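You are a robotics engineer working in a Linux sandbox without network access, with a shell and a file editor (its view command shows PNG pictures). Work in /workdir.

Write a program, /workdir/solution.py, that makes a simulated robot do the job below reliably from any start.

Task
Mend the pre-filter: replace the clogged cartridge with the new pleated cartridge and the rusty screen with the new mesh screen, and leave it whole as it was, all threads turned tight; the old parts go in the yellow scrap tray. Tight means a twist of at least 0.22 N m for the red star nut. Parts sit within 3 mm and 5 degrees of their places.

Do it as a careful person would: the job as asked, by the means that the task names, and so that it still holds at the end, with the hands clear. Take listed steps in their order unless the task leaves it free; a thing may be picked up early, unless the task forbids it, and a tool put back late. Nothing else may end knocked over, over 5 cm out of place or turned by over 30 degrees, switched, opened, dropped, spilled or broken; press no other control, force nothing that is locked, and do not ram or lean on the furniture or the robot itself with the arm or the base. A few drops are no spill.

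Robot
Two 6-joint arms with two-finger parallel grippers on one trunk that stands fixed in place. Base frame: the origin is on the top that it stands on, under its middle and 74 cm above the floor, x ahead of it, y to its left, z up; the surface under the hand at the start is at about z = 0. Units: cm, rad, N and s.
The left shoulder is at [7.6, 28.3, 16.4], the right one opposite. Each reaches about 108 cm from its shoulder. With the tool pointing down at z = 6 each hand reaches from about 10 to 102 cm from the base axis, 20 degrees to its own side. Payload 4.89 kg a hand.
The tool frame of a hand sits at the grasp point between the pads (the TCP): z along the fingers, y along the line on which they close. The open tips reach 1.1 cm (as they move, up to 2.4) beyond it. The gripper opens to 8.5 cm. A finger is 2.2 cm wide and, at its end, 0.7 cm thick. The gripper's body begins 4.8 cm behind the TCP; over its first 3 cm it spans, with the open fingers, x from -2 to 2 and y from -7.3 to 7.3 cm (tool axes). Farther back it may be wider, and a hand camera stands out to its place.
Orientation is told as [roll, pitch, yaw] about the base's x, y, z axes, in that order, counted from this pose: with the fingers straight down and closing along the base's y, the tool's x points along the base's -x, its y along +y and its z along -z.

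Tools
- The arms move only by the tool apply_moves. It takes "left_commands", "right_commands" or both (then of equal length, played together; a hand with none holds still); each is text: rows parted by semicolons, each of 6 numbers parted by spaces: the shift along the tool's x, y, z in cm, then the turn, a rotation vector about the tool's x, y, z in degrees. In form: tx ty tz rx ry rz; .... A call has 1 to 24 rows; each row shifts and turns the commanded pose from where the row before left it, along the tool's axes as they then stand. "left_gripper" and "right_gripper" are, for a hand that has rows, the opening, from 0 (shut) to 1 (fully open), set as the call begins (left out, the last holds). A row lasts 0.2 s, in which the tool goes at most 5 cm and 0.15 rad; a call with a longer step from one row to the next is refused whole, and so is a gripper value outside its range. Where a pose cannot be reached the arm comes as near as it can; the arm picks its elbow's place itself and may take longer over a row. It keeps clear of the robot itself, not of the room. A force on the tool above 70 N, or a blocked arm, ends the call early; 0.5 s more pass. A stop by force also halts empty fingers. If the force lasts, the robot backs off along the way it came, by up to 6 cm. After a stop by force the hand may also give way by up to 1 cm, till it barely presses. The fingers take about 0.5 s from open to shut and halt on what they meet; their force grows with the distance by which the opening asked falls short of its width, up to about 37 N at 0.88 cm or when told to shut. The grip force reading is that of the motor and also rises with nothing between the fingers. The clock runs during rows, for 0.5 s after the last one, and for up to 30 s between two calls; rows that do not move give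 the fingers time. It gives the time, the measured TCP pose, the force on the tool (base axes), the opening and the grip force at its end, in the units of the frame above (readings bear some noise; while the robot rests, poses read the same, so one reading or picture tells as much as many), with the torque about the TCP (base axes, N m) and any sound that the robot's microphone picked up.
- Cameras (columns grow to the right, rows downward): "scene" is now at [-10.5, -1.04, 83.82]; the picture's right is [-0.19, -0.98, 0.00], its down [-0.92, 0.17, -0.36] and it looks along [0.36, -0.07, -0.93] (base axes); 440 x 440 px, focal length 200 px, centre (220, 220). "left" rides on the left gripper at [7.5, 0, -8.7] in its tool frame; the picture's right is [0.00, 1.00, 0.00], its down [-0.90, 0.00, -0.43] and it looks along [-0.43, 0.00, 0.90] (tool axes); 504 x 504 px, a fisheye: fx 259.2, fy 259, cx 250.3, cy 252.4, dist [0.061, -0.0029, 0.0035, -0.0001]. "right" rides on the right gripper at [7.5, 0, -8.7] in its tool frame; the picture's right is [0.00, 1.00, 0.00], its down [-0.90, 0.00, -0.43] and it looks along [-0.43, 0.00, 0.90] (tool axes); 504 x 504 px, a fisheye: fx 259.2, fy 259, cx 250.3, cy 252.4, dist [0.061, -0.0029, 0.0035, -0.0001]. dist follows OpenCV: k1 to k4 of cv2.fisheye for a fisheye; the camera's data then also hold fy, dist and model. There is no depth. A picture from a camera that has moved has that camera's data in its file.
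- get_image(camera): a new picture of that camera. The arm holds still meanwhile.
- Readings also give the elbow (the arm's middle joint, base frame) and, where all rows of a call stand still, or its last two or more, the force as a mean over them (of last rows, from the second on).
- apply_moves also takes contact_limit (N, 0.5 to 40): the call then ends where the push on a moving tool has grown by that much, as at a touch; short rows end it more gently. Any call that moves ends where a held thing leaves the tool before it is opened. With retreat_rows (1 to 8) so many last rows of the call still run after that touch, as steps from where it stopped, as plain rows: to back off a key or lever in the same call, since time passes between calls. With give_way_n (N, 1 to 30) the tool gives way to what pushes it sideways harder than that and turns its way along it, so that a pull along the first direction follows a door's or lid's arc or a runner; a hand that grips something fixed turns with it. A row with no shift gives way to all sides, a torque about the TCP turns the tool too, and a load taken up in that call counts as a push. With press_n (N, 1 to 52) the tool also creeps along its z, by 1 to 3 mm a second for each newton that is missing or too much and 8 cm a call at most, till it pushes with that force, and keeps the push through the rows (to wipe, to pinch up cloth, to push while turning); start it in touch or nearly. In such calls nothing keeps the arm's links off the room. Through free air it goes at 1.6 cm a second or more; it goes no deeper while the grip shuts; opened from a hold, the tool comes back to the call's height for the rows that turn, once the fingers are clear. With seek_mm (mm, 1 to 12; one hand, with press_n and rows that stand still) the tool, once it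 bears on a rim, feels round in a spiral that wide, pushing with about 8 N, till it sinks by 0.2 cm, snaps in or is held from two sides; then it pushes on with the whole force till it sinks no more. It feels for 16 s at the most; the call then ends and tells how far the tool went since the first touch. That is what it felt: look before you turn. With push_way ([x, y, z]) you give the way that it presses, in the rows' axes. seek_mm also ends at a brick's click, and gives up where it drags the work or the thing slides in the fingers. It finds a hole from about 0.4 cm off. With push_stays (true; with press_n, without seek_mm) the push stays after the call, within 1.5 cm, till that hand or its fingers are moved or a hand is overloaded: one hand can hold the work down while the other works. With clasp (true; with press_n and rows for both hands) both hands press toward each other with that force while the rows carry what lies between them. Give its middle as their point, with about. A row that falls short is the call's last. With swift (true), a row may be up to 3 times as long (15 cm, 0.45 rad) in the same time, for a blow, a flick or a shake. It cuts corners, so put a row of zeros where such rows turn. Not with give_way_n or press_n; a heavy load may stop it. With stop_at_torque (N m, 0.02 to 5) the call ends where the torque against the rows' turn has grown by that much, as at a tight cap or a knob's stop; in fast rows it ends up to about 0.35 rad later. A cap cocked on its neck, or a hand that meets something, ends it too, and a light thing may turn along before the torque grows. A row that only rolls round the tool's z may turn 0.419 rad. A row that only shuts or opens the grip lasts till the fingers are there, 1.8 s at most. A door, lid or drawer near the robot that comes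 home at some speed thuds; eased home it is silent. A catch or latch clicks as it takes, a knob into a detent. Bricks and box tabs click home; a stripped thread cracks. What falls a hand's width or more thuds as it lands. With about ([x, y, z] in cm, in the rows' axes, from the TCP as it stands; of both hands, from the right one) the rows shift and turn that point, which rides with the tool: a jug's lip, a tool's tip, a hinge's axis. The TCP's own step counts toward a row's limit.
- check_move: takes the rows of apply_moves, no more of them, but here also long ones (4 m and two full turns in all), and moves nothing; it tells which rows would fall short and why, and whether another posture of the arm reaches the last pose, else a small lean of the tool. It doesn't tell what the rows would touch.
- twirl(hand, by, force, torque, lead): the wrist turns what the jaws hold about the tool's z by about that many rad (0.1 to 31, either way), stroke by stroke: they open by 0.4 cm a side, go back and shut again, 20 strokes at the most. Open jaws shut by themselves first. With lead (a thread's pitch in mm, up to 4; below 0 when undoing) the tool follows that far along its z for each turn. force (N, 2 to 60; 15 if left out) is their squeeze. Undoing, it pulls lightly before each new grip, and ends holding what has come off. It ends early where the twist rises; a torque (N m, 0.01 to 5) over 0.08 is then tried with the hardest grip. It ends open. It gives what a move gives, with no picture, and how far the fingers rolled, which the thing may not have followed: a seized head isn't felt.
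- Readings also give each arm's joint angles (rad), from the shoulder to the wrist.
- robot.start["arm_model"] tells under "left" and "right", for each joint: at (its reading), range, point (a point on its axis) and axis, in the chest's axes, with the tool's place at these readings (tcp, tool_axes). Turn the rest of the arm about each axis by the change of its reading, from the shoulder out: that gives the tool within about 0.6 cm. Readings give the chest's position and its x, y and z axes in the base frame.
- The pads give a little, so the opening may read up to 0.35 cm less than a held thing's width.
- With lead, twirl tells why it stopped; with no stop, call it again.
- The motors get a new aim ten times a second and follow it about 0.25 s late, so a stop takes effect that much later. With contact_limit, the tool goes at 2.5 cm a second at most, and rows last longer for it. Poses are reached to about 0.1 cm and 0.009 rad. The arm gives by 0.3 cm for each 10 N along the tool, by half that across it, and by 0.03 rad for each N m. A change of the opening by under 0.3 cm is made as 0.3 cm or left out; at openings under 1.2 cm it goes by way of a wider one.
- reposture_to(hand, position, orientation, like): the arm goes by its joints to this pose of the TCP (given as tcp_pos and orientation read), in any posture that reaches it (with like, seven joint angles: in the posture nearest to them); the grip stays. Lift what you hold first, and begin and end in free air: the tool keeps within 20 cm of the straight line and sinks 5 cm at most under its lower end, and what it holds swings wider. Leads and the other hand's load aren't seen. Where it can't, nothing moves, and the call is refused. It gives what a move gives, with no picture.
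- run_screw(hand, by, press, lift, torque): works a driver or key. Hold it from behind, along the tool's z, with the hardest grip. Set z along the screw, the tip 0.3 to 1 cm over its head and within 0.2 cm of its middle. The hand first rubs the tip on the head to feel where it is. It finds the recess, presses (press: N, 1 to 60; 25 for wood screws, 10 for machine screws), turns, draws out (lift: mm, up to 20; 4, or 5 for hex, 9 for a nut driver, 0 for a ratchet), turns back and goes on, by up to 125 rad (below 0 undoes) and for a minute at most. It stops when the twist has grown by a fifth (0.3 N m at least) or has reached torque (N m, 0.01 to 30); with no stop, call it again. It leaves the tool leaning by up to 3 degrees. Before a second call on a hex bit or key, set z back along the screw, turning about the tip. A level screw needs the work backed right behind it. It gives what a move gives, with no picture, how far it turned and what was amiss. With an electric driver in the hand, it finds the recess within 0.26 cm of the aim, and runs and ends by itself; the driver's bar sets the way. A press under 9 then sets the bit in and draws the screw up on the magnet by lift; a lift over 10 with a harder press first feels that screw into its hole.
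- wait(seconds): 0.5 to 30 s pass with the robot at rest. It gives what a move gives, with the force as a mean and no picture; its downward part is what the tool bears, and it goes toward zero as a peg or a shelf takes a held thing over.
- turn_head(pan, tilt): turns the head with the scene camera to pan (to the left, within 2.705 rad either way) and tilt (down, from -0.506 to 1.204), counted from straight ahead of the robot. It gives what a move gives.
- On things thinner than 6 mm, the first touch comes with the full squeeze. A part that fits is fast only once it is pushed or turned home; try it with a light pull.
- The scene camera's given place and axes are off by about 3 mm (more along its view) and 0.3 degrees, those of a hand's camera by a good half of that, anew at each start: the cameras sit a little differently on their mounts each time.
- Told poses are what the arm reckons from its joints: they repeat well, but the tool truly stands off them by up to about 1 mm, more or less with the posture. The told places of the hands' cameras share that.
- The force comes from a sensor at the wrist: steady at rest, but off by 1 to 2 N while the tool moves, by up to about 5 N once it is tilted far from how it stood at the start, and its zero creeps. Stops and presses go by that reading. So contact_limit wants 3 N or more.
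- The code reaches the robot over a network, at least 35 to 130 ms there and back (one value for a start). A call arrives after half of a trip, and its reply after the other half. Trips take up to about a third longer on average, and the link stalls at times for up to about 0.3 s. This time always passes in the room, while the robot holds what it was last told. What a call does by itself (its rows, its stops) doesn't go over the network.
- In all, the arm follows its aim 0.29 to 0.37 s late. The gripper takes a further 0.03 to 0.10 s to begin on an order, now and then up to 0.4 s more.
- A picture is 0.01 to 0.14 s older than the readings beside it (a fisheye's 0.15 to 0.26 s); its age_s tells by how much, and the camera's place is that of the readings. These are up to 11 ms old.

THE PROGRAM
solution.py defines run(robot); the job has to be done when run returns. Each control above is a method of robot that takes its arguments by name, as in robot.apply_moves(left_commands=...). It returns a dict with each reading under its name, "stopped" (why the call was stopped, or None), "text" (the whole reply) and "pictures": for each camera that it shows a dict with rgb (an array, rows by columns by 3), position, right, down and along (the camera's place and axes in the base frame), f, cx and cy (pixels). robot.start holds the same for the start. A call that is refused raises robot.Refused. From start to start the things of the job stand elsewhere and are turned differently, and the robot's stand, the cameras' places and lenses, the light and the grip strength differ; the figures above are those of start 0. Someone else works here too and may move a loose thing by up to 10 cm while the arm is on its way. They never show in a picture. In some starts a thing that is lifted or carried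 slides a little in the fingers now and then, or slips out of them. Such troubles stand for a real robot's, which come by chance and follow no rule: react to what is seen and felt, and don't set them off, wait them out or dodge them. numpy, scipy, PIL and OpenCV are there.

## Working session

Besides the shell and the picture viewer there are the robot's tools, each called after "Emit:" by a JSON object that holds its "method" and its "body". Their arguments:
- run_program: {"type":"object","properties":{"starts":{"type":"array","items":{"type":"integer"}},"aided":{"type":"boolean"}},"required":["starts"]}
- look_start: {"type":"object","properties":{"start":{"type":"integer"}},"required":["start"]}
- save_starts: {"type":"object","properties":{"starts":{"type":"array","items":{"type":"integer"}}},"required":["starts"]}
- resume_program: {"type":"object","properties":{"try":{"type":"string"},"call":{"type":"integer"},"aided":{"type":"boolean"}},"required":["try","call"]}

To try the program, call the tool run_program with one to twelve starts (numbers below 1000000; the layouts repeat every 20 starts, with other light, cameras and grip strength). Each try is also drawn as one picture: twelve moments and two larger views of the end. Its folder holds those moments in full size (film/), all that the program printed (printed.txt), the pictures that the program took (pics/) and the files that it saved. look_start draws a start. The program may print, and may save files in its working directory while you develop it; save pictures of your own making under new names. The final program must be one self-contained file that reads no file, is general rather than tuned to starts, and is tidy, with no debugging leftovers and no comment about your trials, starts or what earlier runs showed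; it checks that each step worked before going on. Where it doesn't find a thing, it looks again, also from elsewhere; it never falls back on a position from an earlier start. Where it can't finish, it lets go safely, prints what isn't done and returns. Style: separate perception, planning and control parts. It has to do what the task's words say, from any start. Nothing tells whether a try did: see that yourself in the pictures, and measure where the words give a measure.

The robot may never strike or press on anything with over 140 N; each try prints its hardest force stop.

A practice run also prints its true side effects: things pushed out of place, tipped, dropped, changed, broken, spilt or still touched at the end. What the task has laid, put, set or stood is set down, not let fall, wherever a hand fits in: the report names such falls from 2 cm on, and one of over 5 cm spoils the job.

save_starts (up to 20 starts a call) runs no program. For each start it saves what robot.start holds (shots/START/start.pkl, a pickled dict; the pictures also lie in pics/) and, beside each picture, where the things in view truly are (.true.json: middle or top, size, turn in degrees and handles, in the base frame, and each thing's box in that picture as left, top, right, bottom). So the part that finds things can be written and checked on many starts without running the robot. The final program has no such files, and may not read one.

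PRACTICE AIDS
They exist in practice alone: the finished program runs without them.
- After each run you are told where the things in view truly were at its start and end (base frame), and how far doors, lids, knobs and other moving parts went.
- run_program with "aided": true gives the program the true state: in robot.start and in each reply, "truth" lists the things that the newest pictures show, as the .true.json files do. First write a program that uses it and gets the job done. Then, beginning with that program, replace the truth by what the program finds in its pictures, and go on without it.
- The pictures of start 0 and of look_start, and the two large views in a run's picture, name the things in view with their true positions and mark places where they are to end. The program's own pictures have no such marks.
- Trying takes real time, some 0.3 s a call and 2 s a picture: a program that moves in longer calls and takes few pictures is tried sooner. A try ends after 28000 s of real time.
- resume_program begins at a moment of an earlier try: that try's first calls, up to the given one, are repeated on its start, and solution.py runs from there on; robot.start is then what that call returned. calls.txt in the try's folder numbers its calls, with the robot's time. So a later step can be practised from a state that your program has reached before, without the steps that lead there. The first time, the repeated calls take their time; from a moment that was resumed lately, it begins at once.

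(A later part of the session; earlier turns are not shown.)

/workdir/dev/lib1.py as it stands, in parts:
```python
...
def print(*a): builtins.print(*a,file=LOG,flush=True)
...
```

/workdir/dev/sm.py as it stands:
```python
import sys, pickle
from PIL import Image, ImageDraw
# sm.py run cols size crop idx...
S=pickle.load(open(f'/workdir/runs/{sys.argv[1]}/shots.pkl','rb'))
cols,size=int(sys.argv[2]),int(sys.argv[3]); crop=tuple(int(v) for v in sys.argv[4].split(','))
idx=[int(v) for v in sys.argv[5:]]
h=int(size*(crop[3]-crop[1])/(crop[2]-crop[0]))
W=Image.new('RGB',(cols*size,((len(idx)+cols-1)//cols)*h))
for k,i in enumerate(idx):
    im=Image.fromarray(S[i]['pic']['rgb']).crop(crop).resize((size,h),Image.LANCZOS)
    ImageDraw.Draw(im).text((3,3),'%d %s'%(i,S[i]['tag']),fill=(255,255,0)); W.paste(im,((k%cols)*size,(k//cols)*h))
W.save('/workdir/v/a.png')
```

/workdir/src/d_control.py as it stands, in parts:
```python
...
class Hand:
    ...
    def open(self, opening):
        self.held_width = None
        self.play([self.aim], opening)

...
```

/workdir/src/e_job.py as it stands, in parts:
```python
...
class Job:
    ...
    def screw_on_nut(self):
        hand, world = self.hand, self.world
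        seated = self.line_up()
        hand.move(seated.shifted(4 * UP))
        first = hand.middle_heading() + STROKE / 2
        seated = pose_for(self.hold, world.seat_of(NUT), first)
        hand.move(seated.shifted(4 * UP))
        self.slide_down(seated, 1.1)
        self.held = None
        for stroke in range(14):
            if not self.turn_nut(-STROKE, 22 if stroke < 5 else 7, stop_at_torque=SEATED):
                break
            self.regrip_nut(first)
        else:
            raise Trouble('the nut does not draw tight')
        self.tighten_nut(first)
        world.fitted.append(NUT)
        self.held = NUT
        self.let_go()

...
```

View /workdir/runs/009_start20/film.png

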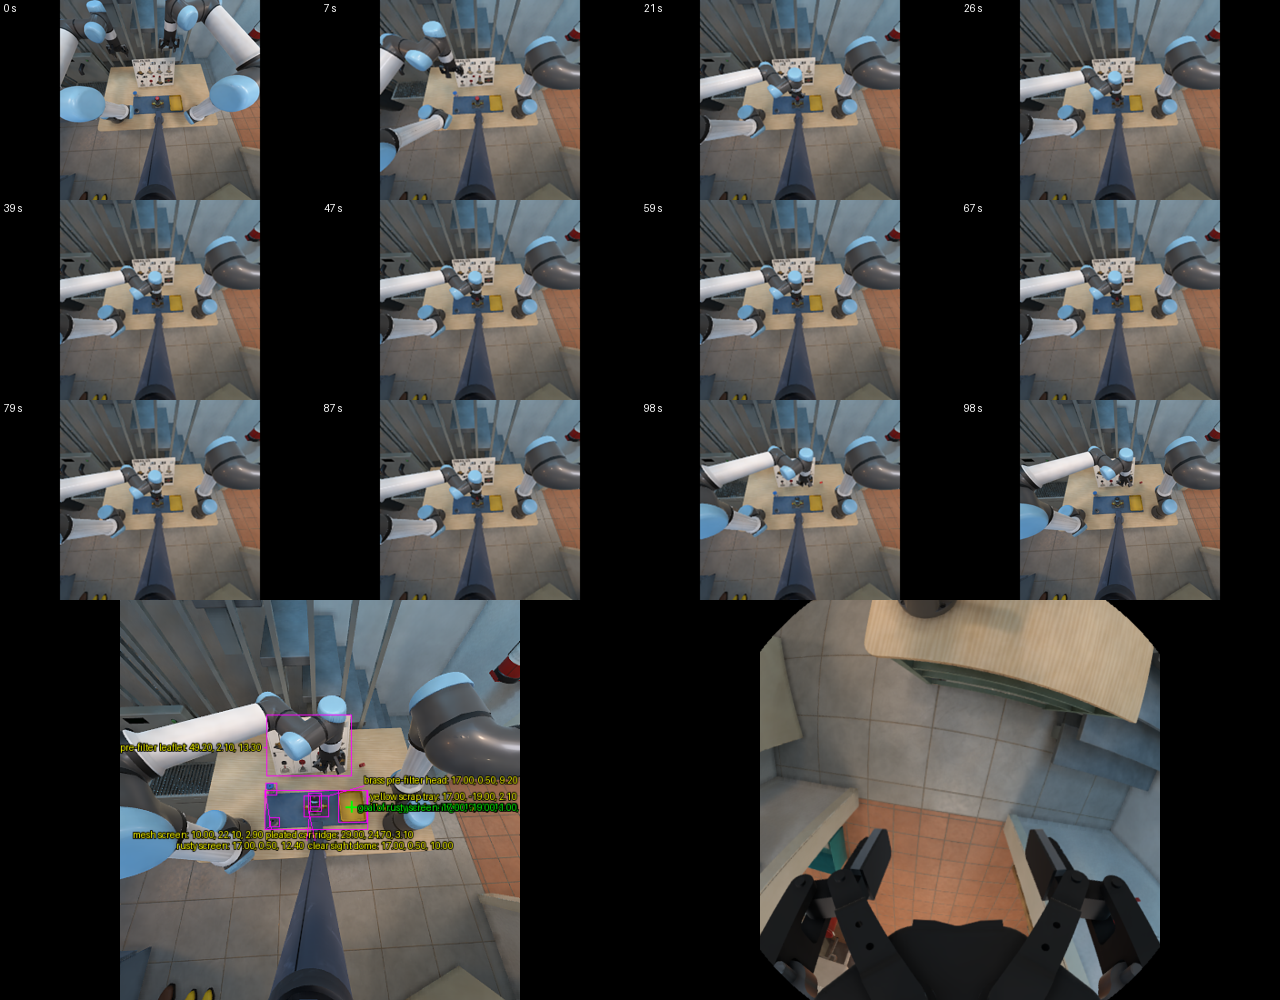

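```bash
cd /workdir/runs; echo =====25; cut -c1-170 009_start25/log.txt | sed -n '/pick_up pleated/,/Traceback/p' | grep -v check | head -32;  echo =====31; cut -c1-170 009_start31/log.txt | sed -n '/pick_up mesh/,/Traceback/p' | head -34; echo =====37; cut -c1-190 009_start37/log.txt | sed -n '/> fit pleated/,/Traceback/p'
```

```text
=====25
> pick_up pleated cartridge
> come_over P([ 1.03  0.   -0.99] [ 0.64  0.   -0.77]) [P([9.14 6.25 6.04] [0.06 0.07 1.  ])] 8.60 6.40 [pleated cartridge]
> travel [Q([ 9.75  6.72 13.18] h-10 [-4.3 42.9 -1.7])] 6.40
   #192 t248 appl{gripper: 0.75} p[9.79,6.74,13.36] F[0.4,0.6,0.0] Tz0.10 w6.41  
> approach pleated cartridge Q([9.2  6.13 4.62] h-10 [-4.3 42.9 -1.7])
   #193 shot 13
  = find_upright V13 pleated cartridge -> P([9.23 6.29 6.04] [-0.01 -0.04  1.  ]) TRUE [9.2, 6.3, 3.4] top6.2 tilt0
> sidestep
   #195 t250 appl p[11.15,14.54,13.34] F[0.3,0.6,-0.3] Tz0.08 w6.41  
   #196 shot 14
  = find_upright V14 pleated cartridge -> None TRUE [9.2, 6.3, 3.4] top6.2 tilt0
  = find_upright V14 pleated cartridge -> None TRUE [9.2, 6.3, 3.4] top6.2 tilt0
> search pleated cartridge [9.23 6.29 6.02]
> travel [Q([24.    6.29 28.  ] h0 [0. 0. 0.]),Q([24.    6.29 28.  ] h-40 [0. 0. 0.]),Q([24.    6.29 28.  ] h40 [0. 0. 0.])]
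   #198 t254 appl p[24.08,6.19,28.13] F[-0.1,-0.2,0.4] Tz0.01 w6.41  
   #199 shot 15
  = find_upright V15 pleated cartridge -> P([9.13 6.25 5.98] [ 0.05 -0.01  1.  ]) TRUE [9.2, 6.3, 3.4] top6.2 tilt0
> come_over P([ 1.03  0.   -0.99] [ 0.64  0.   -0.77]) [P([9.13 6.25 5.98] [ 0.05 -0.01  1.  ])] 8.60 6.40 [pleated cartridge]
> travel [Q([ 9.65  6.13 13.14] h-10 [ 0.2 43.   0.1])] 6.40
   #205 t258 appl{gripper: 0.75} p[9.65,6.13,13.34] F[0.5,0.3,0.1] Tz0.06 w6.41  
> approach pleated cartridge Q([9.21 6.24 4.55] h-10 [ 0.2 43.   0.1])
   #206 shot 16
  = find_upright V16 pleated cartridge -> P([9.21 6.31 5.97] [-0.01 -0.01  1.  ]) TRUE [9.2, 6.3, 3.4] top6.2 tilt0
> sidestep
   #208 t260 appl p[11.06,14.01,13.36] F[0.5,0.4,-0.5] Tz0.06 w6.41  
   #209 shot 17
  = find_upright V17 pleated cartridge -> None TRUE [9.2, 6.3, 3.4] top6.2 tilt0
  = find_upright V17 pleated cartridge -> None TRUE [9.2, 6.3, 3.4] top6.2 tilt0
> search pleated cartridge [9.2  6.28 5.95]
> travel [Q([24.    6.28 28.  ] h0 [0. 0. 0.]),Q([24.    6.28 28.  ] h-40 [0. 0. 0.]),Q([24.    6.28 28.  ] h40 [0. 0. 0.])]
   #211 t264 appl p[24.12,6.2,28.1] F[-0.5,-0.4,0.3] Tz0.00 w6.41  
   #212 shot 18
=====31
> pick_up mesh screen
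> come_over P([ 0.84  0.   -0.76] [ 0.64  0.   -0.77]) [P([11.95 23.65  5.01] [ 0.05 -0.05  1.  ])] 8.30 6.00 [mesh screen]
> travel [Q([12.48 23.26 12.17] h-20 [ 1.4 43.8  0.6])] 6.00
   #162 t276 appl{gripper: 0.71} p[12.23,23.29,12.24] F[1.0,0.4,0.6] Tz0.15 w6.01  
> approach mesh screen Q([12.04 23.65  3.89] h-20 [ 1.4 43.8  0.6])
   #163 shot 19
  = find_upright V19 mesh screen -> P([11.92 23.87  4.91] [-0.01  0.02  1.  ]) TRUE [11.9, 23.9, 2.8] top5.0 tilt0
> sidestep
   #165 t278 appl p[14.97,30.84,12.25] F[0.8,-0.1,0.1] Tz0.08 w6.01  
   #166 shot 20
  = find_upright V20 mesh screen -> None TRUE [11.9, 23.9, 2.8] top5.0 tilt0
  = find_upright V20 mesh screen -> None TRUE [11.9, 23.9, 2.8] top5.0 tilt0
> search mesh screen [11.91 23.87  4.85]
> travel [Q([24. 20. 28.] h0 [0. 0. 0.]),Q([24. 20. 28.] h-40 [0. 0. 0.]),Q([24. 20. 28.] h40 [0. 0. 0.])]
   #167 check : row 1, 2, 3 (row 1: the arm would meet the robot's body; short by 5.9 cm and 0.0 r
   #168 check : row 1, 2, 3 (row 1: the arm would meet the robot's body; short by 5.9 cm and 0.0 r
   #169 check : row 1, 2, 3, 4, 5 (row 1: the arm would meet the robot's body; short by 6.2 cm and
   #170 check : row 1, 2, 3, 4 (row 1: the arm would meet the robot's body; short by 6.2 cm and 0.
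   #171 check : row 1, 2, 3 (row 1: the arm would meet the robot's body; short by 5.9 cm and 0.0 r
   #172 check : row 1, 2, 3 (row 1: the arm would meet the robot's body; short by 5.9 cm and 0.0 r
   #173 check : row 1, 2, 3, 4, 5 (row 1: the arm would meet the robot's body; short by 6.2 cm and
   #174 check : row 1, 2, 3, 4 (row 1: the arm would meet the robot's body; short by 6.2 cm and 0.
   #175 check : row 1, 2, 3, 4 (row 1: the arm would meet the robot's body; short by 5.9 cm and 0.
   #176 check : row 1, 2, 3 (row 1: the arm would meet the robot's body; short by 5.9 cm and 0.0 r
   #177 check : row 1, 2, 3, 4, 5, 6 (row 1: the arm would meet the robot's body; short by 6.2 cm 
   #178 check : row 1, 2, 3, 4 (row 1: the arm would meet the robot's body; short by 6.2 cm and 0.
Traceback (most recent call last):
=====37
> fit pleated cartridge
> line_up
> travel [Q([22.31 -1.4  23.78] h-20 [-0. 40. -0.])]
   #151 t243 appl p[22.37,-1.41,23.81] F[-0.4,-0.1,-1.2] Tz-0.03 w4.37  
   #152 shot 18
  = find_held V18 pleated cartridge -> None TRUE [22.4, -1.4, 21.2] top23.9 tilt10
  = find_rod_tip V18 [16.98  0.54] -> [16.92  0.52] TRUE [16.9, 0.5, 9.2]
> slide_down Q([17.08  0.47  8.68] h-20 [-0. 40. -0.]) 0.40
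   #153 t245 appl p[17.19,0.47,23.24] F[-0.7,0.2,-0.8] Tz-0.01 w4.37  
   #154 t246 appl p[17.2,0.43,22.22] F[-0.4,-0.5,-0.3] Tz-0.04 w4.37  
   #155 t247 appl p[17.14,0.42,22.17] F[1.5,-0.8,-0.9] Tz0.00 w4.37  
   #156 t248 appl p[17.09,0.46,22.16] F[2.7,-2.2,-1.3] Tz-0.02 w4.37  
   #157 t250 appl{contact_limit: 5.0} p[17.04,0.46,21.17] F[-0.7,0.0,-0.9] Tz-0.02 w4.37 STOP in row 4 (left hand): the force on the tool changed by as much as was asked; the commanded p 
   #158 t251 wait{seconds: 0.5} p[17.04,0.46,21.18] F[-0.8,-0.2,-1.3] Tz-0.04 w4.37  
   #159 t252 appl p[17.02,0.52,21.39] F[2.2,-2.8,-1.7] Tz-0.11 w4.37  
   #160 t254 appl{contact_limit: 5.0} p[16.91,0.54,20.74] F[-0.8,-1.4,-4.2] Tz-0.05 w4.37 STOP in row 4 (left hand): the force on the tool changed by as much as was asked; the commanded p 
   #161 t255 wait{seconds: 0.5} p[16.94,0.55,20.8] F[-0.7,-0.6,-1.6] Tz-0.03 w4.37  
   #162 t256 appl p[16.89,0.58,21.02] F[1.6,-1.6,-1.8] Tz-0.03 w4.37  
   #163 t257 appl{contact_limit: 5.0} p[16.88,0.58,20.64] F[0.6,-0.5,-1.3] Tz0.00 w4.37 STOP in row 3 (left hand): the force on the tool changed by as much as was asked; the commanded p 
   #164 t258 wait{seconds: 0.5} p[16.88,0.58,20.65] F[0.6,-0.2,-1.2] Tz-0.01 w4.37  
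   #165 t259 appl p[16.83,0.62,20.86] F[2.6,-2.1,-2.1] Tz-0.04 w4.37  
   #166 t262 appl{contact_limit: 5.0} p[16.68,0.66,18.6] F[0.3,0.2,-1.7] Tz0.01 w4.37 STOP in row 8 (left hand): the force on the tool changed by as much as was asked; the commanded p 
   #167 t263 wait{seconds: 0.5} p[16.7,0.66,18.59] F[-2.6,-0.1,-0.9] Tz0.02 w4.37  
   #168 t264 appl p[16.69,0.69,18.71] F[0.2,-2.9,-1.5] Tz-0.05 w4.37  
   #169 t269 appl{contact_limit: 5.0} p[16.62,0.74,10.02] F[0.4,0.1,-0.1] Tz0.04 w4.37 STOP in row 24 (left hand): the force on the tool changed by as much as was asked; the commanded  
   #170 t270 wait{seconds: 0.5} p[16.62,0.74,10.02] F[0.5,0.1,-0.6] Tz0.03 w4.37  
   #171 t272 appl p[16.56,0.76,10.13] F[1.9,-1.7,-1.7] Tz0.03 w4.37  
   #172 t273 appl{contact_limit: 5.0} p[16.59,0.78,9.95] F[-0.1,-0.6,-0.1] Tz-0.02 w4.37 STOP in row 3 (left hand): the force on the tool changed by as much as was asked; the commanded p 
   #173 t274 wait{seconds: 0.5} p[16.59,0.78,9.95] F[0.1,-0.3,-0.1] Tz-0.02 w4.37  
   #174 t275 appl p[16.55,0.76,10.06] F[1.6,-3.1,-2.0] Tz-0.02 w4.37  
   #175 t276 appl{contact_limit: 5.0} p[16.51,0.78,9.94] F[0.1,0.2,0.0] Tz0.01 w4.37 STOP in row 3 (left hand): the force on the tool changed by as much as was asked; the commanded p 
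   #176 t277 wait{seconds: 0.5} p[16.52,0.8,9.95] F[0.3,-3.0,-0.3] Tz0.00 w4.37  
   #177 t282 appl{press_n: 8.0,seek_mm: 5.0} p[16.56,0.62,9.94] F[-0.4,0.8,0.2] Tz-0.01 w4.37 STOP in row 2 (left hand): it sank and bears again,or is held from two sides; the commanded pose
   #178 t284 appl{contact_limit: 5.0} p[16.57,0.62,9.94] F[0.4,0.7,-0.4] Tz0.03 w4.37 STOP in row 2 (left hand): the force on the tool changed by as much as was asked; the commanded p 
   #179 t285 wait{seconds: 0.5} p[16.57,0.62,9.94] F[0.2,0.6,-0.8] Tz0.03 w4.37  
   #180 t291 appl{press_n: 8.0,seek_mm: 5.0} p[16.46,0.74,9.95] F[0.3,0.7,-0.4] Tz0.04 w4.37 STOP in row 2 (left hand): it sank and bears again,or is held from two sides; the commanded pose 
   #181 t292 appl{contact_limit: 5.0} p[16.46,0.73,9.94] F[-0.4,0.7,-1.0] Tz0.06 w4.37 STOP in row 2 (left hand): the force on the tool changed by as much as was asked; the commanded p 
   #182 t293 wait{seconds: 0.5} p[16.46,0.73,9.94] F[-0.2,0.7,-0.8] Tz0.06 w4.37  
Traceback (most recent call last):
```

```bash
cd /workdir/runs; cut -c1-150 009_start22/log.txt | sed -n '/> screw_on/,/Traceback/p' | grep -v 'wait\|gripper' | sed 's/STOP in row/S/; s/(left hand): //; s/stop_at_torque/sat/' | head -48; grep '  = ' 009_start22/log.txt | tail -n +8 | cut -c5-140; python - <<'E'
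import pickle
for r in ('22','37'):
    S=pickle.load(open(f'009_start{r}/shots.pkl','rb')); last=None
    for i,s in enumerate(S):
        for t in s['truth'] or []:
            if 'leaflet' in t['name'] and (t['centre'],t['yaw'])!=last: last=(t['centre'],t['yaw']); print(r,i,s['tag'],last)
E
```

```text
> screw_on_nut
> line_up
> travel [Q([24.45 -2.21 22.51] h-20 [ 0.  -0.6 -0. ])]
   #290 t502 appl p[24.4,-2.09,22.56] F[0.0,0.8,-0.5] Tz0.04 w3.32  
   #291 shot 39
  = find_held V39 star nut -> P([24.35 -2.07 21.55] [-0.01  0.01  1.  ]) TRUE [24.3, -2.1, 20.6] top21.5 tilt1
  = find_rod_tip V39 [17.34  0.38] -> [17.33  0.39] TRUE [17.2, 0.4, 9.2]
   #292 t504 appl p[17.31,0.42,23.11] F[0.2,1.2,-0.8] Tz0.01 w3.32  
   #293 t508 appl p[17.27,0.49,23.05] F[-0.6,1.0,-0.5] Tz0.01 w3.32  
> slide_down Q([17.32  0.46 19.11] h97 [ 0.  -0.6 -0. ]) 1.10
   #294 t509 appl p[17.24,0.59,21.87] F[0.1,1.1,-0.4] Tz0.05 w3.32  
   #295 t511 appl p[17.27,0.58,20.95] F[-0.1,1.0,0.0] Tz0.04 w3.32  
   #296 t512 appl p[17.29,0.4,20.82] F[-0.4,1.4,-0.4] Tz0.03 w3.32  
   #297 t513 appl p[17.28,0.47,20.92] F[-0.4,1.2,-0.4] Tz0.01 w3.32  
   #298 t515 appl p[17.4,0.48,20.92] F[-0.2,1.2,-0.3] Tz0.03 w3.32  
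   #299 t516 appl{contact_limit: 5.0} p[17.36,0.5,20.61] F[0.1,1.1,-0.6] Tz0.03 w3.32 S 3 the force on the tool changed by as m
   #301 t518 appl p[17.36,0.49,20.7] F[0.2,1.1,-0.7] Tz0.02 w3.32  
   #302 t520 appl{contact_limit: 5.0} p[17.31,0.52,20.49] F[-0.3,1.4,0.3] Tz0.00 w3.32 S 3 the force on the tool changed by as 
   #304 t522 appl p[17.33,0.49,20.65] F[-0.2,1.1,-0.2] Tz0.01 w3.32  
   #305 t524 appl{contact_limit: 5.0} p[17.3,0.51,20.54] F[-0.3,1.6,0.2] Tz0.02 w3.32 S 2 the force on the tool changed by as m
   #307 t532 appl{press_n: 8.0,seek_mm: 5.0} p[17.22,0.65,20.03] F[0.7,1.9,0.0] Tz0.00 w3.32 S 2 it sank and bears again,or is 
   #308 t533 appl{contact_limit: 5.0} p[17.22,0.65,20.03] F[0.0,1.0,0.5] Tz0.00 w3.32 S 3 the force on the tool changed by as m
   #309 t539 appl{sat: 0.1} p[17.09,0.47,19.92] F[-4.4,-5.7,-0.7] Tz0.05 w3.32  
   #311 t545 appl p[17.28,0.32,19.83] F[-0.2,1.0,-0.8] Tz0.02 w5.25  
   #313 t551 appl{sat: 0.1} p[17.28,0.33,19.73] F[-0.6,-0.4,0.1] Tz0.04 w3.40  
   #315 t556 appl p[17.28,0.33,19.69] F[0.1,0.9,-0.4] Tz0.02 w5.25  
   #317 t564 appl{sat: 0.1} p[17.26,0.33,19.61] F[-0.3,0.7,-0.2] Tz0.07 w3.53  
   #319 t569 appl p[17.28,0.33,19.57] F[0.3,1.0,-0.7] Tz0.03 w5.25  
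   #321 t575 appl{sat: 0.1} p[17.27,0.33,19.48] F[-0.2,0.9,0.0] Tz0.07 w3.57  
   #323 t580 appl p[17.29,0.33,19.45] F[-0.1,0.8,-0.5] Tz0.00 w5.17  
   #325 t588 appl{sat: 0.1} p[17.29,0.32,19.35] F[-1.0,1.2,2.7] Tz0.05 w3.59  
   #327 t593 appl p[17.31,0.33,19.3] F[-0.1,1.1,-0.7] Tz0.02 w5.21  
   #329 t601 appl{sat: 0.1} p[17.26,0.38,19.23] F[0.1,0.7,-0.6] Tz0.05 w3.57  
   #330 t608 appl{sat: 0.1} p[17.29,0.34,19.19] F[-0.2,0.1,-0.9] Tz0.02 w3.57  
   #332 t614 appl p[17.31,0.34,19.24] F[-0.6,0.8,-0.8] Tz0.01 w5.25  
   #334 t625 appl{sat: 0.1} p[17.26,0.38,19.18] F[0.2,0.6,-2.6] Tz0.05 w3.49  
   #335 t630 appl{sat: 0.1} p[17.28,0.34,19.18] F[-0.3,0.3,-3.1] Tz0.15 w3.36  
   #337 t636 appl p[17.29,0.33,19.24] F[-0.4,0.9,-0.5] Tz0.03 w5.27  
   #339 t638 appl{sat: 0.1} p[17.28,0.31,19.28] F[-0.1,1.0,-0.6] Tz0.03 w3.36 S 2 the torque grew by the amount aske
> tighten_nut 97.28
   #341 t640 appl p[17.38,0.41,19.25] F[-0.3,0.7,-0.9] Tz0.05 w5.25  
   #344 t648 appl{sat: np.float64(0.33)} p[17.28,0.41,19.25] F[-0.3,0.4,-0.3] Tz0.03 w3.32 S 11 the torque grew by t
   #346 t651 appl{sat: np.float64(0.3)} p[17.28,0.42,19.25] F[-0.2,0.7,-0.5] Tz-0.29 w3.32 S 3 the torque grew by th
   #348 t653 appl{sat: np.float64(0.07)} p[17.28,0.41,19.25] F[0.2,0.5,-0.4] Tz-0.23 w3.32 S 3 the torque grew by th
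   #350 t656 appl{sat: np.float64(0.14)} p[17.28,0.41,19.25] F[-0.7,1.5,0.7] Tz-0.23 w3.32 S 3 the torque grew by th
   #352 t658 appl{sat: np.float64(0.19)} p[17.28,0.41,19.25] F[-0.5,1.0,0.1] Tz-0.12 w3.32 S 3 the torque grew by th
   #354 t660 appl{sat: np.float64(0.13)} p[17.28,0.41,19.25] F[-0.5,0.6,-0.2] Tz0.02 w3.32 S 3 the torque grew by th
   #356 t662 appl{sat: np.float64(0.29)} p[17.28,0.41,19.24] F[-0.1,0.9,0.3] Tz-0.28 w3.32 S 3 the torque grew by th
find_upright V2 star nut -> P([17.11  0.48 18.1 ] [0. 0. 1.]) TRUE [17.0, 0.5, 17.2] top18.1 tilt0
find_upright V3 star nut -> P([17.05  0.5  18.1 ] [0. 0. 1.]) TRUE [17.0, 0.5, 17.2] top18.1 tilt0
calibrate [[V1,[17.09  0.48 18.1 ]],[V2,[17.11  0.48 18.1 ]],[V3,[17.05  0.5  18.1 ]]] -> [[17.08  0.49],[ 0.   -0.03  0.01]] 
find_held V4 star nut -> P([ 30.92 -11.     6.44] [ 0.01 -0.    1.  ]) TRUE [30.9, -11.0, 5.4] top6.3 tilt1
find_held V5 collar -> P([17.53  0.32 15.63] [0. 0. 1.]) TRUE [17.1, 0.5, 15.8] top16.3 tilt0
find_held V6 collar -> P([ 31.97 -19.     6.04] [-0.  0.  1.]) TRUE [31.4, -18.8, 6.2] top6.7 tilt0
find_held V7 dome -> P([17.17  0.48 13.71] [0. 0. 1.]) TRUE [17.0, 0.5, 10.0] top15.3 tilt0
find_held V8 dome -> P([30.94 -2.05 16.86] [0. 0. 1.]) TRUE [30.8, -2.0, 11.8] top17.1 tilt0
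find_held V9 rusty screen -> P([17.06  0.48 14.27] [-0.16 -0.05  0.99]) TRUE [17.0, 0.5, 12.4] top14.7 tilt0
find_held V10 rusty screen -> P([ 14.34 -17.72  10.38] [ 0.05 -0.12  0.99]) TRUE [14.0, -17.7, 8.4] top10.6 tilt9
find_held V11 clogged cartridge -> P([17.07  0.48  9.96] [-0.12  0.03  0.99]) TRUE [17.0, 0.5, 7.4] top10.2 tilt0
find_held V12 clogged cartridge -> P([ 20.21 -19.57  11.88] [-0.06  0.09  0.99]) TRUE [19.9, -19.5, 9.1] top11.8 tilt7
find_upright V13 pleated cartridge -> P([28.82 22.72  5.23] [-0.04 -0.05  1.  ]) TRUE [28.1, 22.7, 3.2] top5.9 tilt13
find_upright V14 pleated cartridge -> P([28.75 22.49  5.23] [0.02 0.14 0.99]) TRUE [28.1, 22.7, 3.2] top5.9 tilt13
find_upright V15 pleated cartridge -> P([28.74 22.69  5.67] [ 0.06 -0.03  1.  ]) TRUE [28.1, 22.7, 3.2] top5.9 tilt13
find_upright V16 pleated cartridge -> P([28.74 22.68  5.6 ] [ 0.05 -0.04  1.  ]) TRUE [28.1, 22.7, 3.2] top5.9 tilt13
find_held V17 pleated cartridge -> P([28.75 22.72  7.89] [0.05 0.01 1.  ]) TRUE [28.3, 22.9, 5.3] top8.0 tilt12
find_held V18 pleated cartridge -> P([22.41 -1.48 25.18] [-0.06 -0.03  1.  ]) TRUE [22.1, -1.2, 22.7] top25.4 tilt10
find_rod_tip V18 [17.08  0.49] -> [17.15  0.46] TRUE [17.1, 0.5, 9.2]
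find_upright V19 mesh screen -> P([10.43 24.56  4.82] [0.   0.04 1.  ]) TRUE [10.4, 24.6, 2.8] top5.0 tilt0
find_upright V20 mesh screen -> P([10.45 24.71  4.91] [-0.06  0.01  1.  ]) TRUE [10.4, 24.6, 2.8] top5.0 tilt0
find_upright V21 mesh screen -> P([10.47 24.57  4.94] [-0.    0.03  1.  ]) TRUE [10.4, 24.6, 2.8] top5.0 tilt0
find_upright V22 mesh screen -> P([10.47 24.57  4.94] [ 0.01 -0.01  1.  ]) TRUE [10.4, 24.6, 2.8] top5.0 tilt0
find_held V23 mesh screen -> P([10.44 24.55  6.87] [ 0.02 -0.22  0.97]) TRUE [10.4, 24.7, 4.9] top7.1 tilt1
find_held V24 mesh screen -> P([22.36 -1.36 24.38] [-0.04  0.08  1.  ]) TRUE [22.3, -1.8, 22.2] top24.4 tilt12
find_rod_tip V24 [17.15  0.46] -> [17.14  0.47] TRUE [17.1, 0.5, 9.1]
find_upright V25 dome -> P([30.92 -1.94 10.7 ] [0. 0. 1.]) TRUE [30.9, -2.0, 5.4] top10.8 tilt0
find_upright V26 dome -> P([30.95 -1.99 10.7 ] [0. 0. 1.]) TRUE [30.9, -2.0, 5.4] top10.8 tilt0
find_upright V27 dome -> P([31.02 -2.03 10.7 ] [0. 0. 1.]) TRUE [30.9, -2.0, 5.4] top10.8 tilt0
find_held V28 dome -> P([31.04 -1.98 12.34] [0. 0. 1.]) TRUE [30.9, -1.9, 7.3] top12.6 tilt0
find_held V29 dome -> P([24.24 -2.1  30.38] [0. 0. 1.]) TRUE [24.1, -2.1, 25.3] top30.6 tilt0
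find_rod_tip V29 [17.14  0.47] -> [17.33  0.39] TRUE [17.2, 0.4, 9.2]
find_upright V30 collar -> P([ 31.4  -18.95   1.  ] [0. 0. 1.]) TRUE [31.3, -18.9, 0.5] top1.0 tilt0
find_upright V31 collar -> P([ 31.41 -18.95   1.  ] [0. 0. 1.]) TRUE [31.3, -18.9, 0.5] top1.0 tilt0
find_upright V32 collar -> P([ 31.42 -18.94   1.  ] [0. 0. 1.]) TRUE [31.3, -18.9, 0.5] top1.0 tilt0
find_held V33 collar -> P([ 31.72 -18.99   2.41] [-0. -0.  1.]) TRUE [31.3, -18.9, 2.5] top3.0 tilt0
find_held V34 collar -> P([24.32 -2.15 20.71] [-0. -0.  1.]) TRUE [23.9, -2.0, 20.8] top21.3 tilt0
find_rod_tip V34 [17.33  0.39] -> [17.34  0.38] TRUE [17.2, 0.4, 9.2]
find_upright V35 star nut -> P([ 31.01 -11.03   1.8 ] [0. 0. 1.]) TRUE [30.9, -11.0, 0.9] top1.8 tilt0
find_upright V36 star nut -> P([ 31.04 -11.     1.8 ] [0. 0. 1.]) TRUE [30.9, -11.0, 0.9] top1.8 tilt0
find_upright V37 star nut -> P([ 31.01 -11.02   1.8 ] [0. 0. 1.]) TRUE [30.9, -11.0, 0.9] top1.8 tilt0
find_held V38 star nut -> P([ 30.98 -11.01   3.76] [0. 0. 1.]) TRUE [30.9, -11.0, 2.9] top3.8 tilt0
find_held V39 star nut -> P([24.35 -2.07 21.55] [-0.01  0.01  1.  ]) TRUE [24.3, -2.1, 20.6] top21.5 tilt1
find_rod_tip V39 [17.34  0.38] -> [17.33  0.39] TRUE [17.2, 0.4, 9.2]
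22 0 survey ([48.1, 5.3, 13.3], -91.0)
22 15 pick_up:plea/approach:plea ([49.0, 5.4, 13.3], -93.0)
37 0 survey ([49.4, 4.8, 13.3], -86.0)
37 17 pick_up:plea ([51.2, 5.1, 13.3], -88.0)
```

```bash
cd /workdir/runs; for s in 22 37; do grep find_leaf 009_start$s/log.txt; cut -c1-190 009_start$s/log.txt | sed -n '/> pick_up pleated/,/> fit pleated/p' | grep -v shot; done; cd ..; python dev/sm.py 009_start22 4 400 92,100,412,420 5 6 7 8 9 10 11 12 13 14 16 17 18 20 23 24
```

```text
  = find_leaflet [V-1,V0] -> [R([46.35  5.5 ] -2.0),0.73067296] 
> pick_up pleated cartridge
> come_over P([ 1.03  0.   -0.99] [ 0.64  0.   -0.77]) [P([28.87 22.65  5.39] [-0.16 -0.1   0.98])] 8.60 6.40 [pleated cartridge]
> travel [Q([27.86 21.88 12.46] h-19 [ 8.3 33.2  2.5])] 6.40
   #133 t245 appl{gripper: 0.75} p[27.9,21.82,12.62] F[-1.2,-0.5,-0.6] Tz-0.04 w6.40  
> approach pleated cartridge Q([29.24 22.74  4.02] h-19 [ 8.3 33.2  2.5])
  = find_upright V13 pleated cartridge -> P([28.82 22.72  5.23] [-0.04 -0.05  1.  ]) TRUE [28.1, 22.7, 3.2] top5.9 tilt13
> sidestep
   #136 t247 appl p[30.57,29.22,12.67] F[-1.0,-0.9,-0.9] Tz-0.09 w6.40  
  = find_upright V14 pleated cartridge -> P([28.75 22.49  5.23] [0.02 0.14 0.99]) TRUE [28.1, 22.7, 3.2] top5.9 tilt13
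   #138 t250 appl p[29.72,22.58,8.96] F[-1.5,-0.4,-0.7] Tz-0.04 w6.40  
  = find_upright V15 pleated cartridge -> P([28.74 22.69  5.67] [ 0.06 -0.03  1.  ]) TRUE [28.1, 22.7, 3.2] top5.9 tilt13
   #140 t253 appl{contact_limit: 5.0} p[28.97,22.55,4.45] F[-0.8,-0.5,-0.5] Tz-0.02 w6.40  
  = find_upright V16 pleated cartridge -> P([28.74 22.68  5.6 ] [ 0.05 -0.04  1.  ]) TRUE [28.1, 22.7, 3.2] top5.9 tilt13
   #142 t255 appl p[28.89,22.55,4.36] F[-1.3,-0.6,-0.8] Tz-0.06 w6.40  
   #143 t257 appl p[28.77,22.73,4.35] F[-1.2,-0.5,-1.1] Tz-0.05 w6.40  
> grip pleated cartridge P([28.75 22.68  5.68] [ 0.06 -0.04  1.  ])
   #144 t259 appl{gripper: 0.0} p[28.79,22.72,4.26] F[-0.8,-0.5,-0.5] Tz-0.04 w4.37  
   #145 t260 appl p[28.77,22.75,6.26] F[-1.5,-0.5,-1.8] Tz-0.06 w4.37  
  = find_held V17 pleated cartridge -> P([28.75 22.72  7.89] [0.05 0.01 1.  ]) TRUE [28.3, 22.9, 5.3] top8.0 tilt12
> fit pleated cartridge
  = find_leaflet [V-1,V0] -> [R([47.39  4.54] 3.8),0.8590293] 
> pick_up pleated cartridge
> come_over P([ 1.03  0.   -0.99] [ 0.64  0.   -0.77]) [P([28.57 18.22  5.39] [-0.16  0.    0.99])] 8.60 6.40 [pleated cartridge]
> travel [Q([27.55 18.17 12.5 ] h-20 [ 3.1 31.2  0.9])] 6.40
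   #136 t225 appl{gripper: 0.75} p[27.41,18.17,12.36] F[-0.2,-0.6,0.0] Tz-0.06 w6.36  
> approach pleated cartridge Q([28.94 18.17  4.02] h-20 [ 3.1 31.2  0.9])
  = find_upright V13 pleated cartridge -> P([28.59 18.24  5.14] [-0.03  0.    1.  ]) TRUE [27.8, 18.3, 3.2] top5.8 tilt17
> sidestep
   #139 t227 appl p[30.13,25.7,12.36] F[0.1,0.0,0.0] Tz-0.01 w6.36  
  = find_upright V14 pleated cartridge -> P([28.33 17.9   5.22] [-0.18 -0.07  0.98]) TRUE [27.8, 18.3, 3.2] top5.8 tilt17
   #141 t229 appl p[28.11,18.04,8.78] F[0.5,0.1,-0.2] Tz0.00 w6.36  
  = find_upright V15 pleated cartridge -> P([28.51 18.28  5.26] [ 0.02 -0.01  1.  ]) TRUE [27.8, 18.3, 3.2] top5.8 tilt17
   #143 t232 appl{contact_limit: 5.0} p[28.52,18.19,3.83] F[-1.1,0.1,-0.7] Tz-0.02 w6.36  
  = find_upright V16 pleated cartridge -> P([28.5  18.29  5.57] [0.15 0.   0.99]) TRUE [27.8, 18.3, 3.2] top5.8 tilt17
   #145 t234 appl p[28.22,18.22,4.05] F[-0.9,0.0,-0.9] Tz-0.03 w6.36  
   #146 t236 appl p[28.35,18.23,4.17] F[-0.2,-0.7,-0.8] Tz-0.08 w6.36  
> grip pleated cartridge P([28.5  18.28  5.61] [0.2  0.01 0.98])
   #147 t237 appl{gripper: 0.0} p[28.37,18.22,4.18] F[-0.1,-0.5,-0.8] Tz-0.05 w4.40  
   #148 t239 appl p[28.37,18.25,6.17] F[-0.3,-0.8,-1.8] Tz-0.10 w4.37  
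  = find_held V17 pleated cartridge -> None TRUE [27.9, 18.2, 3.6] top6.2 tilt21
> fit pleated cartridge
```

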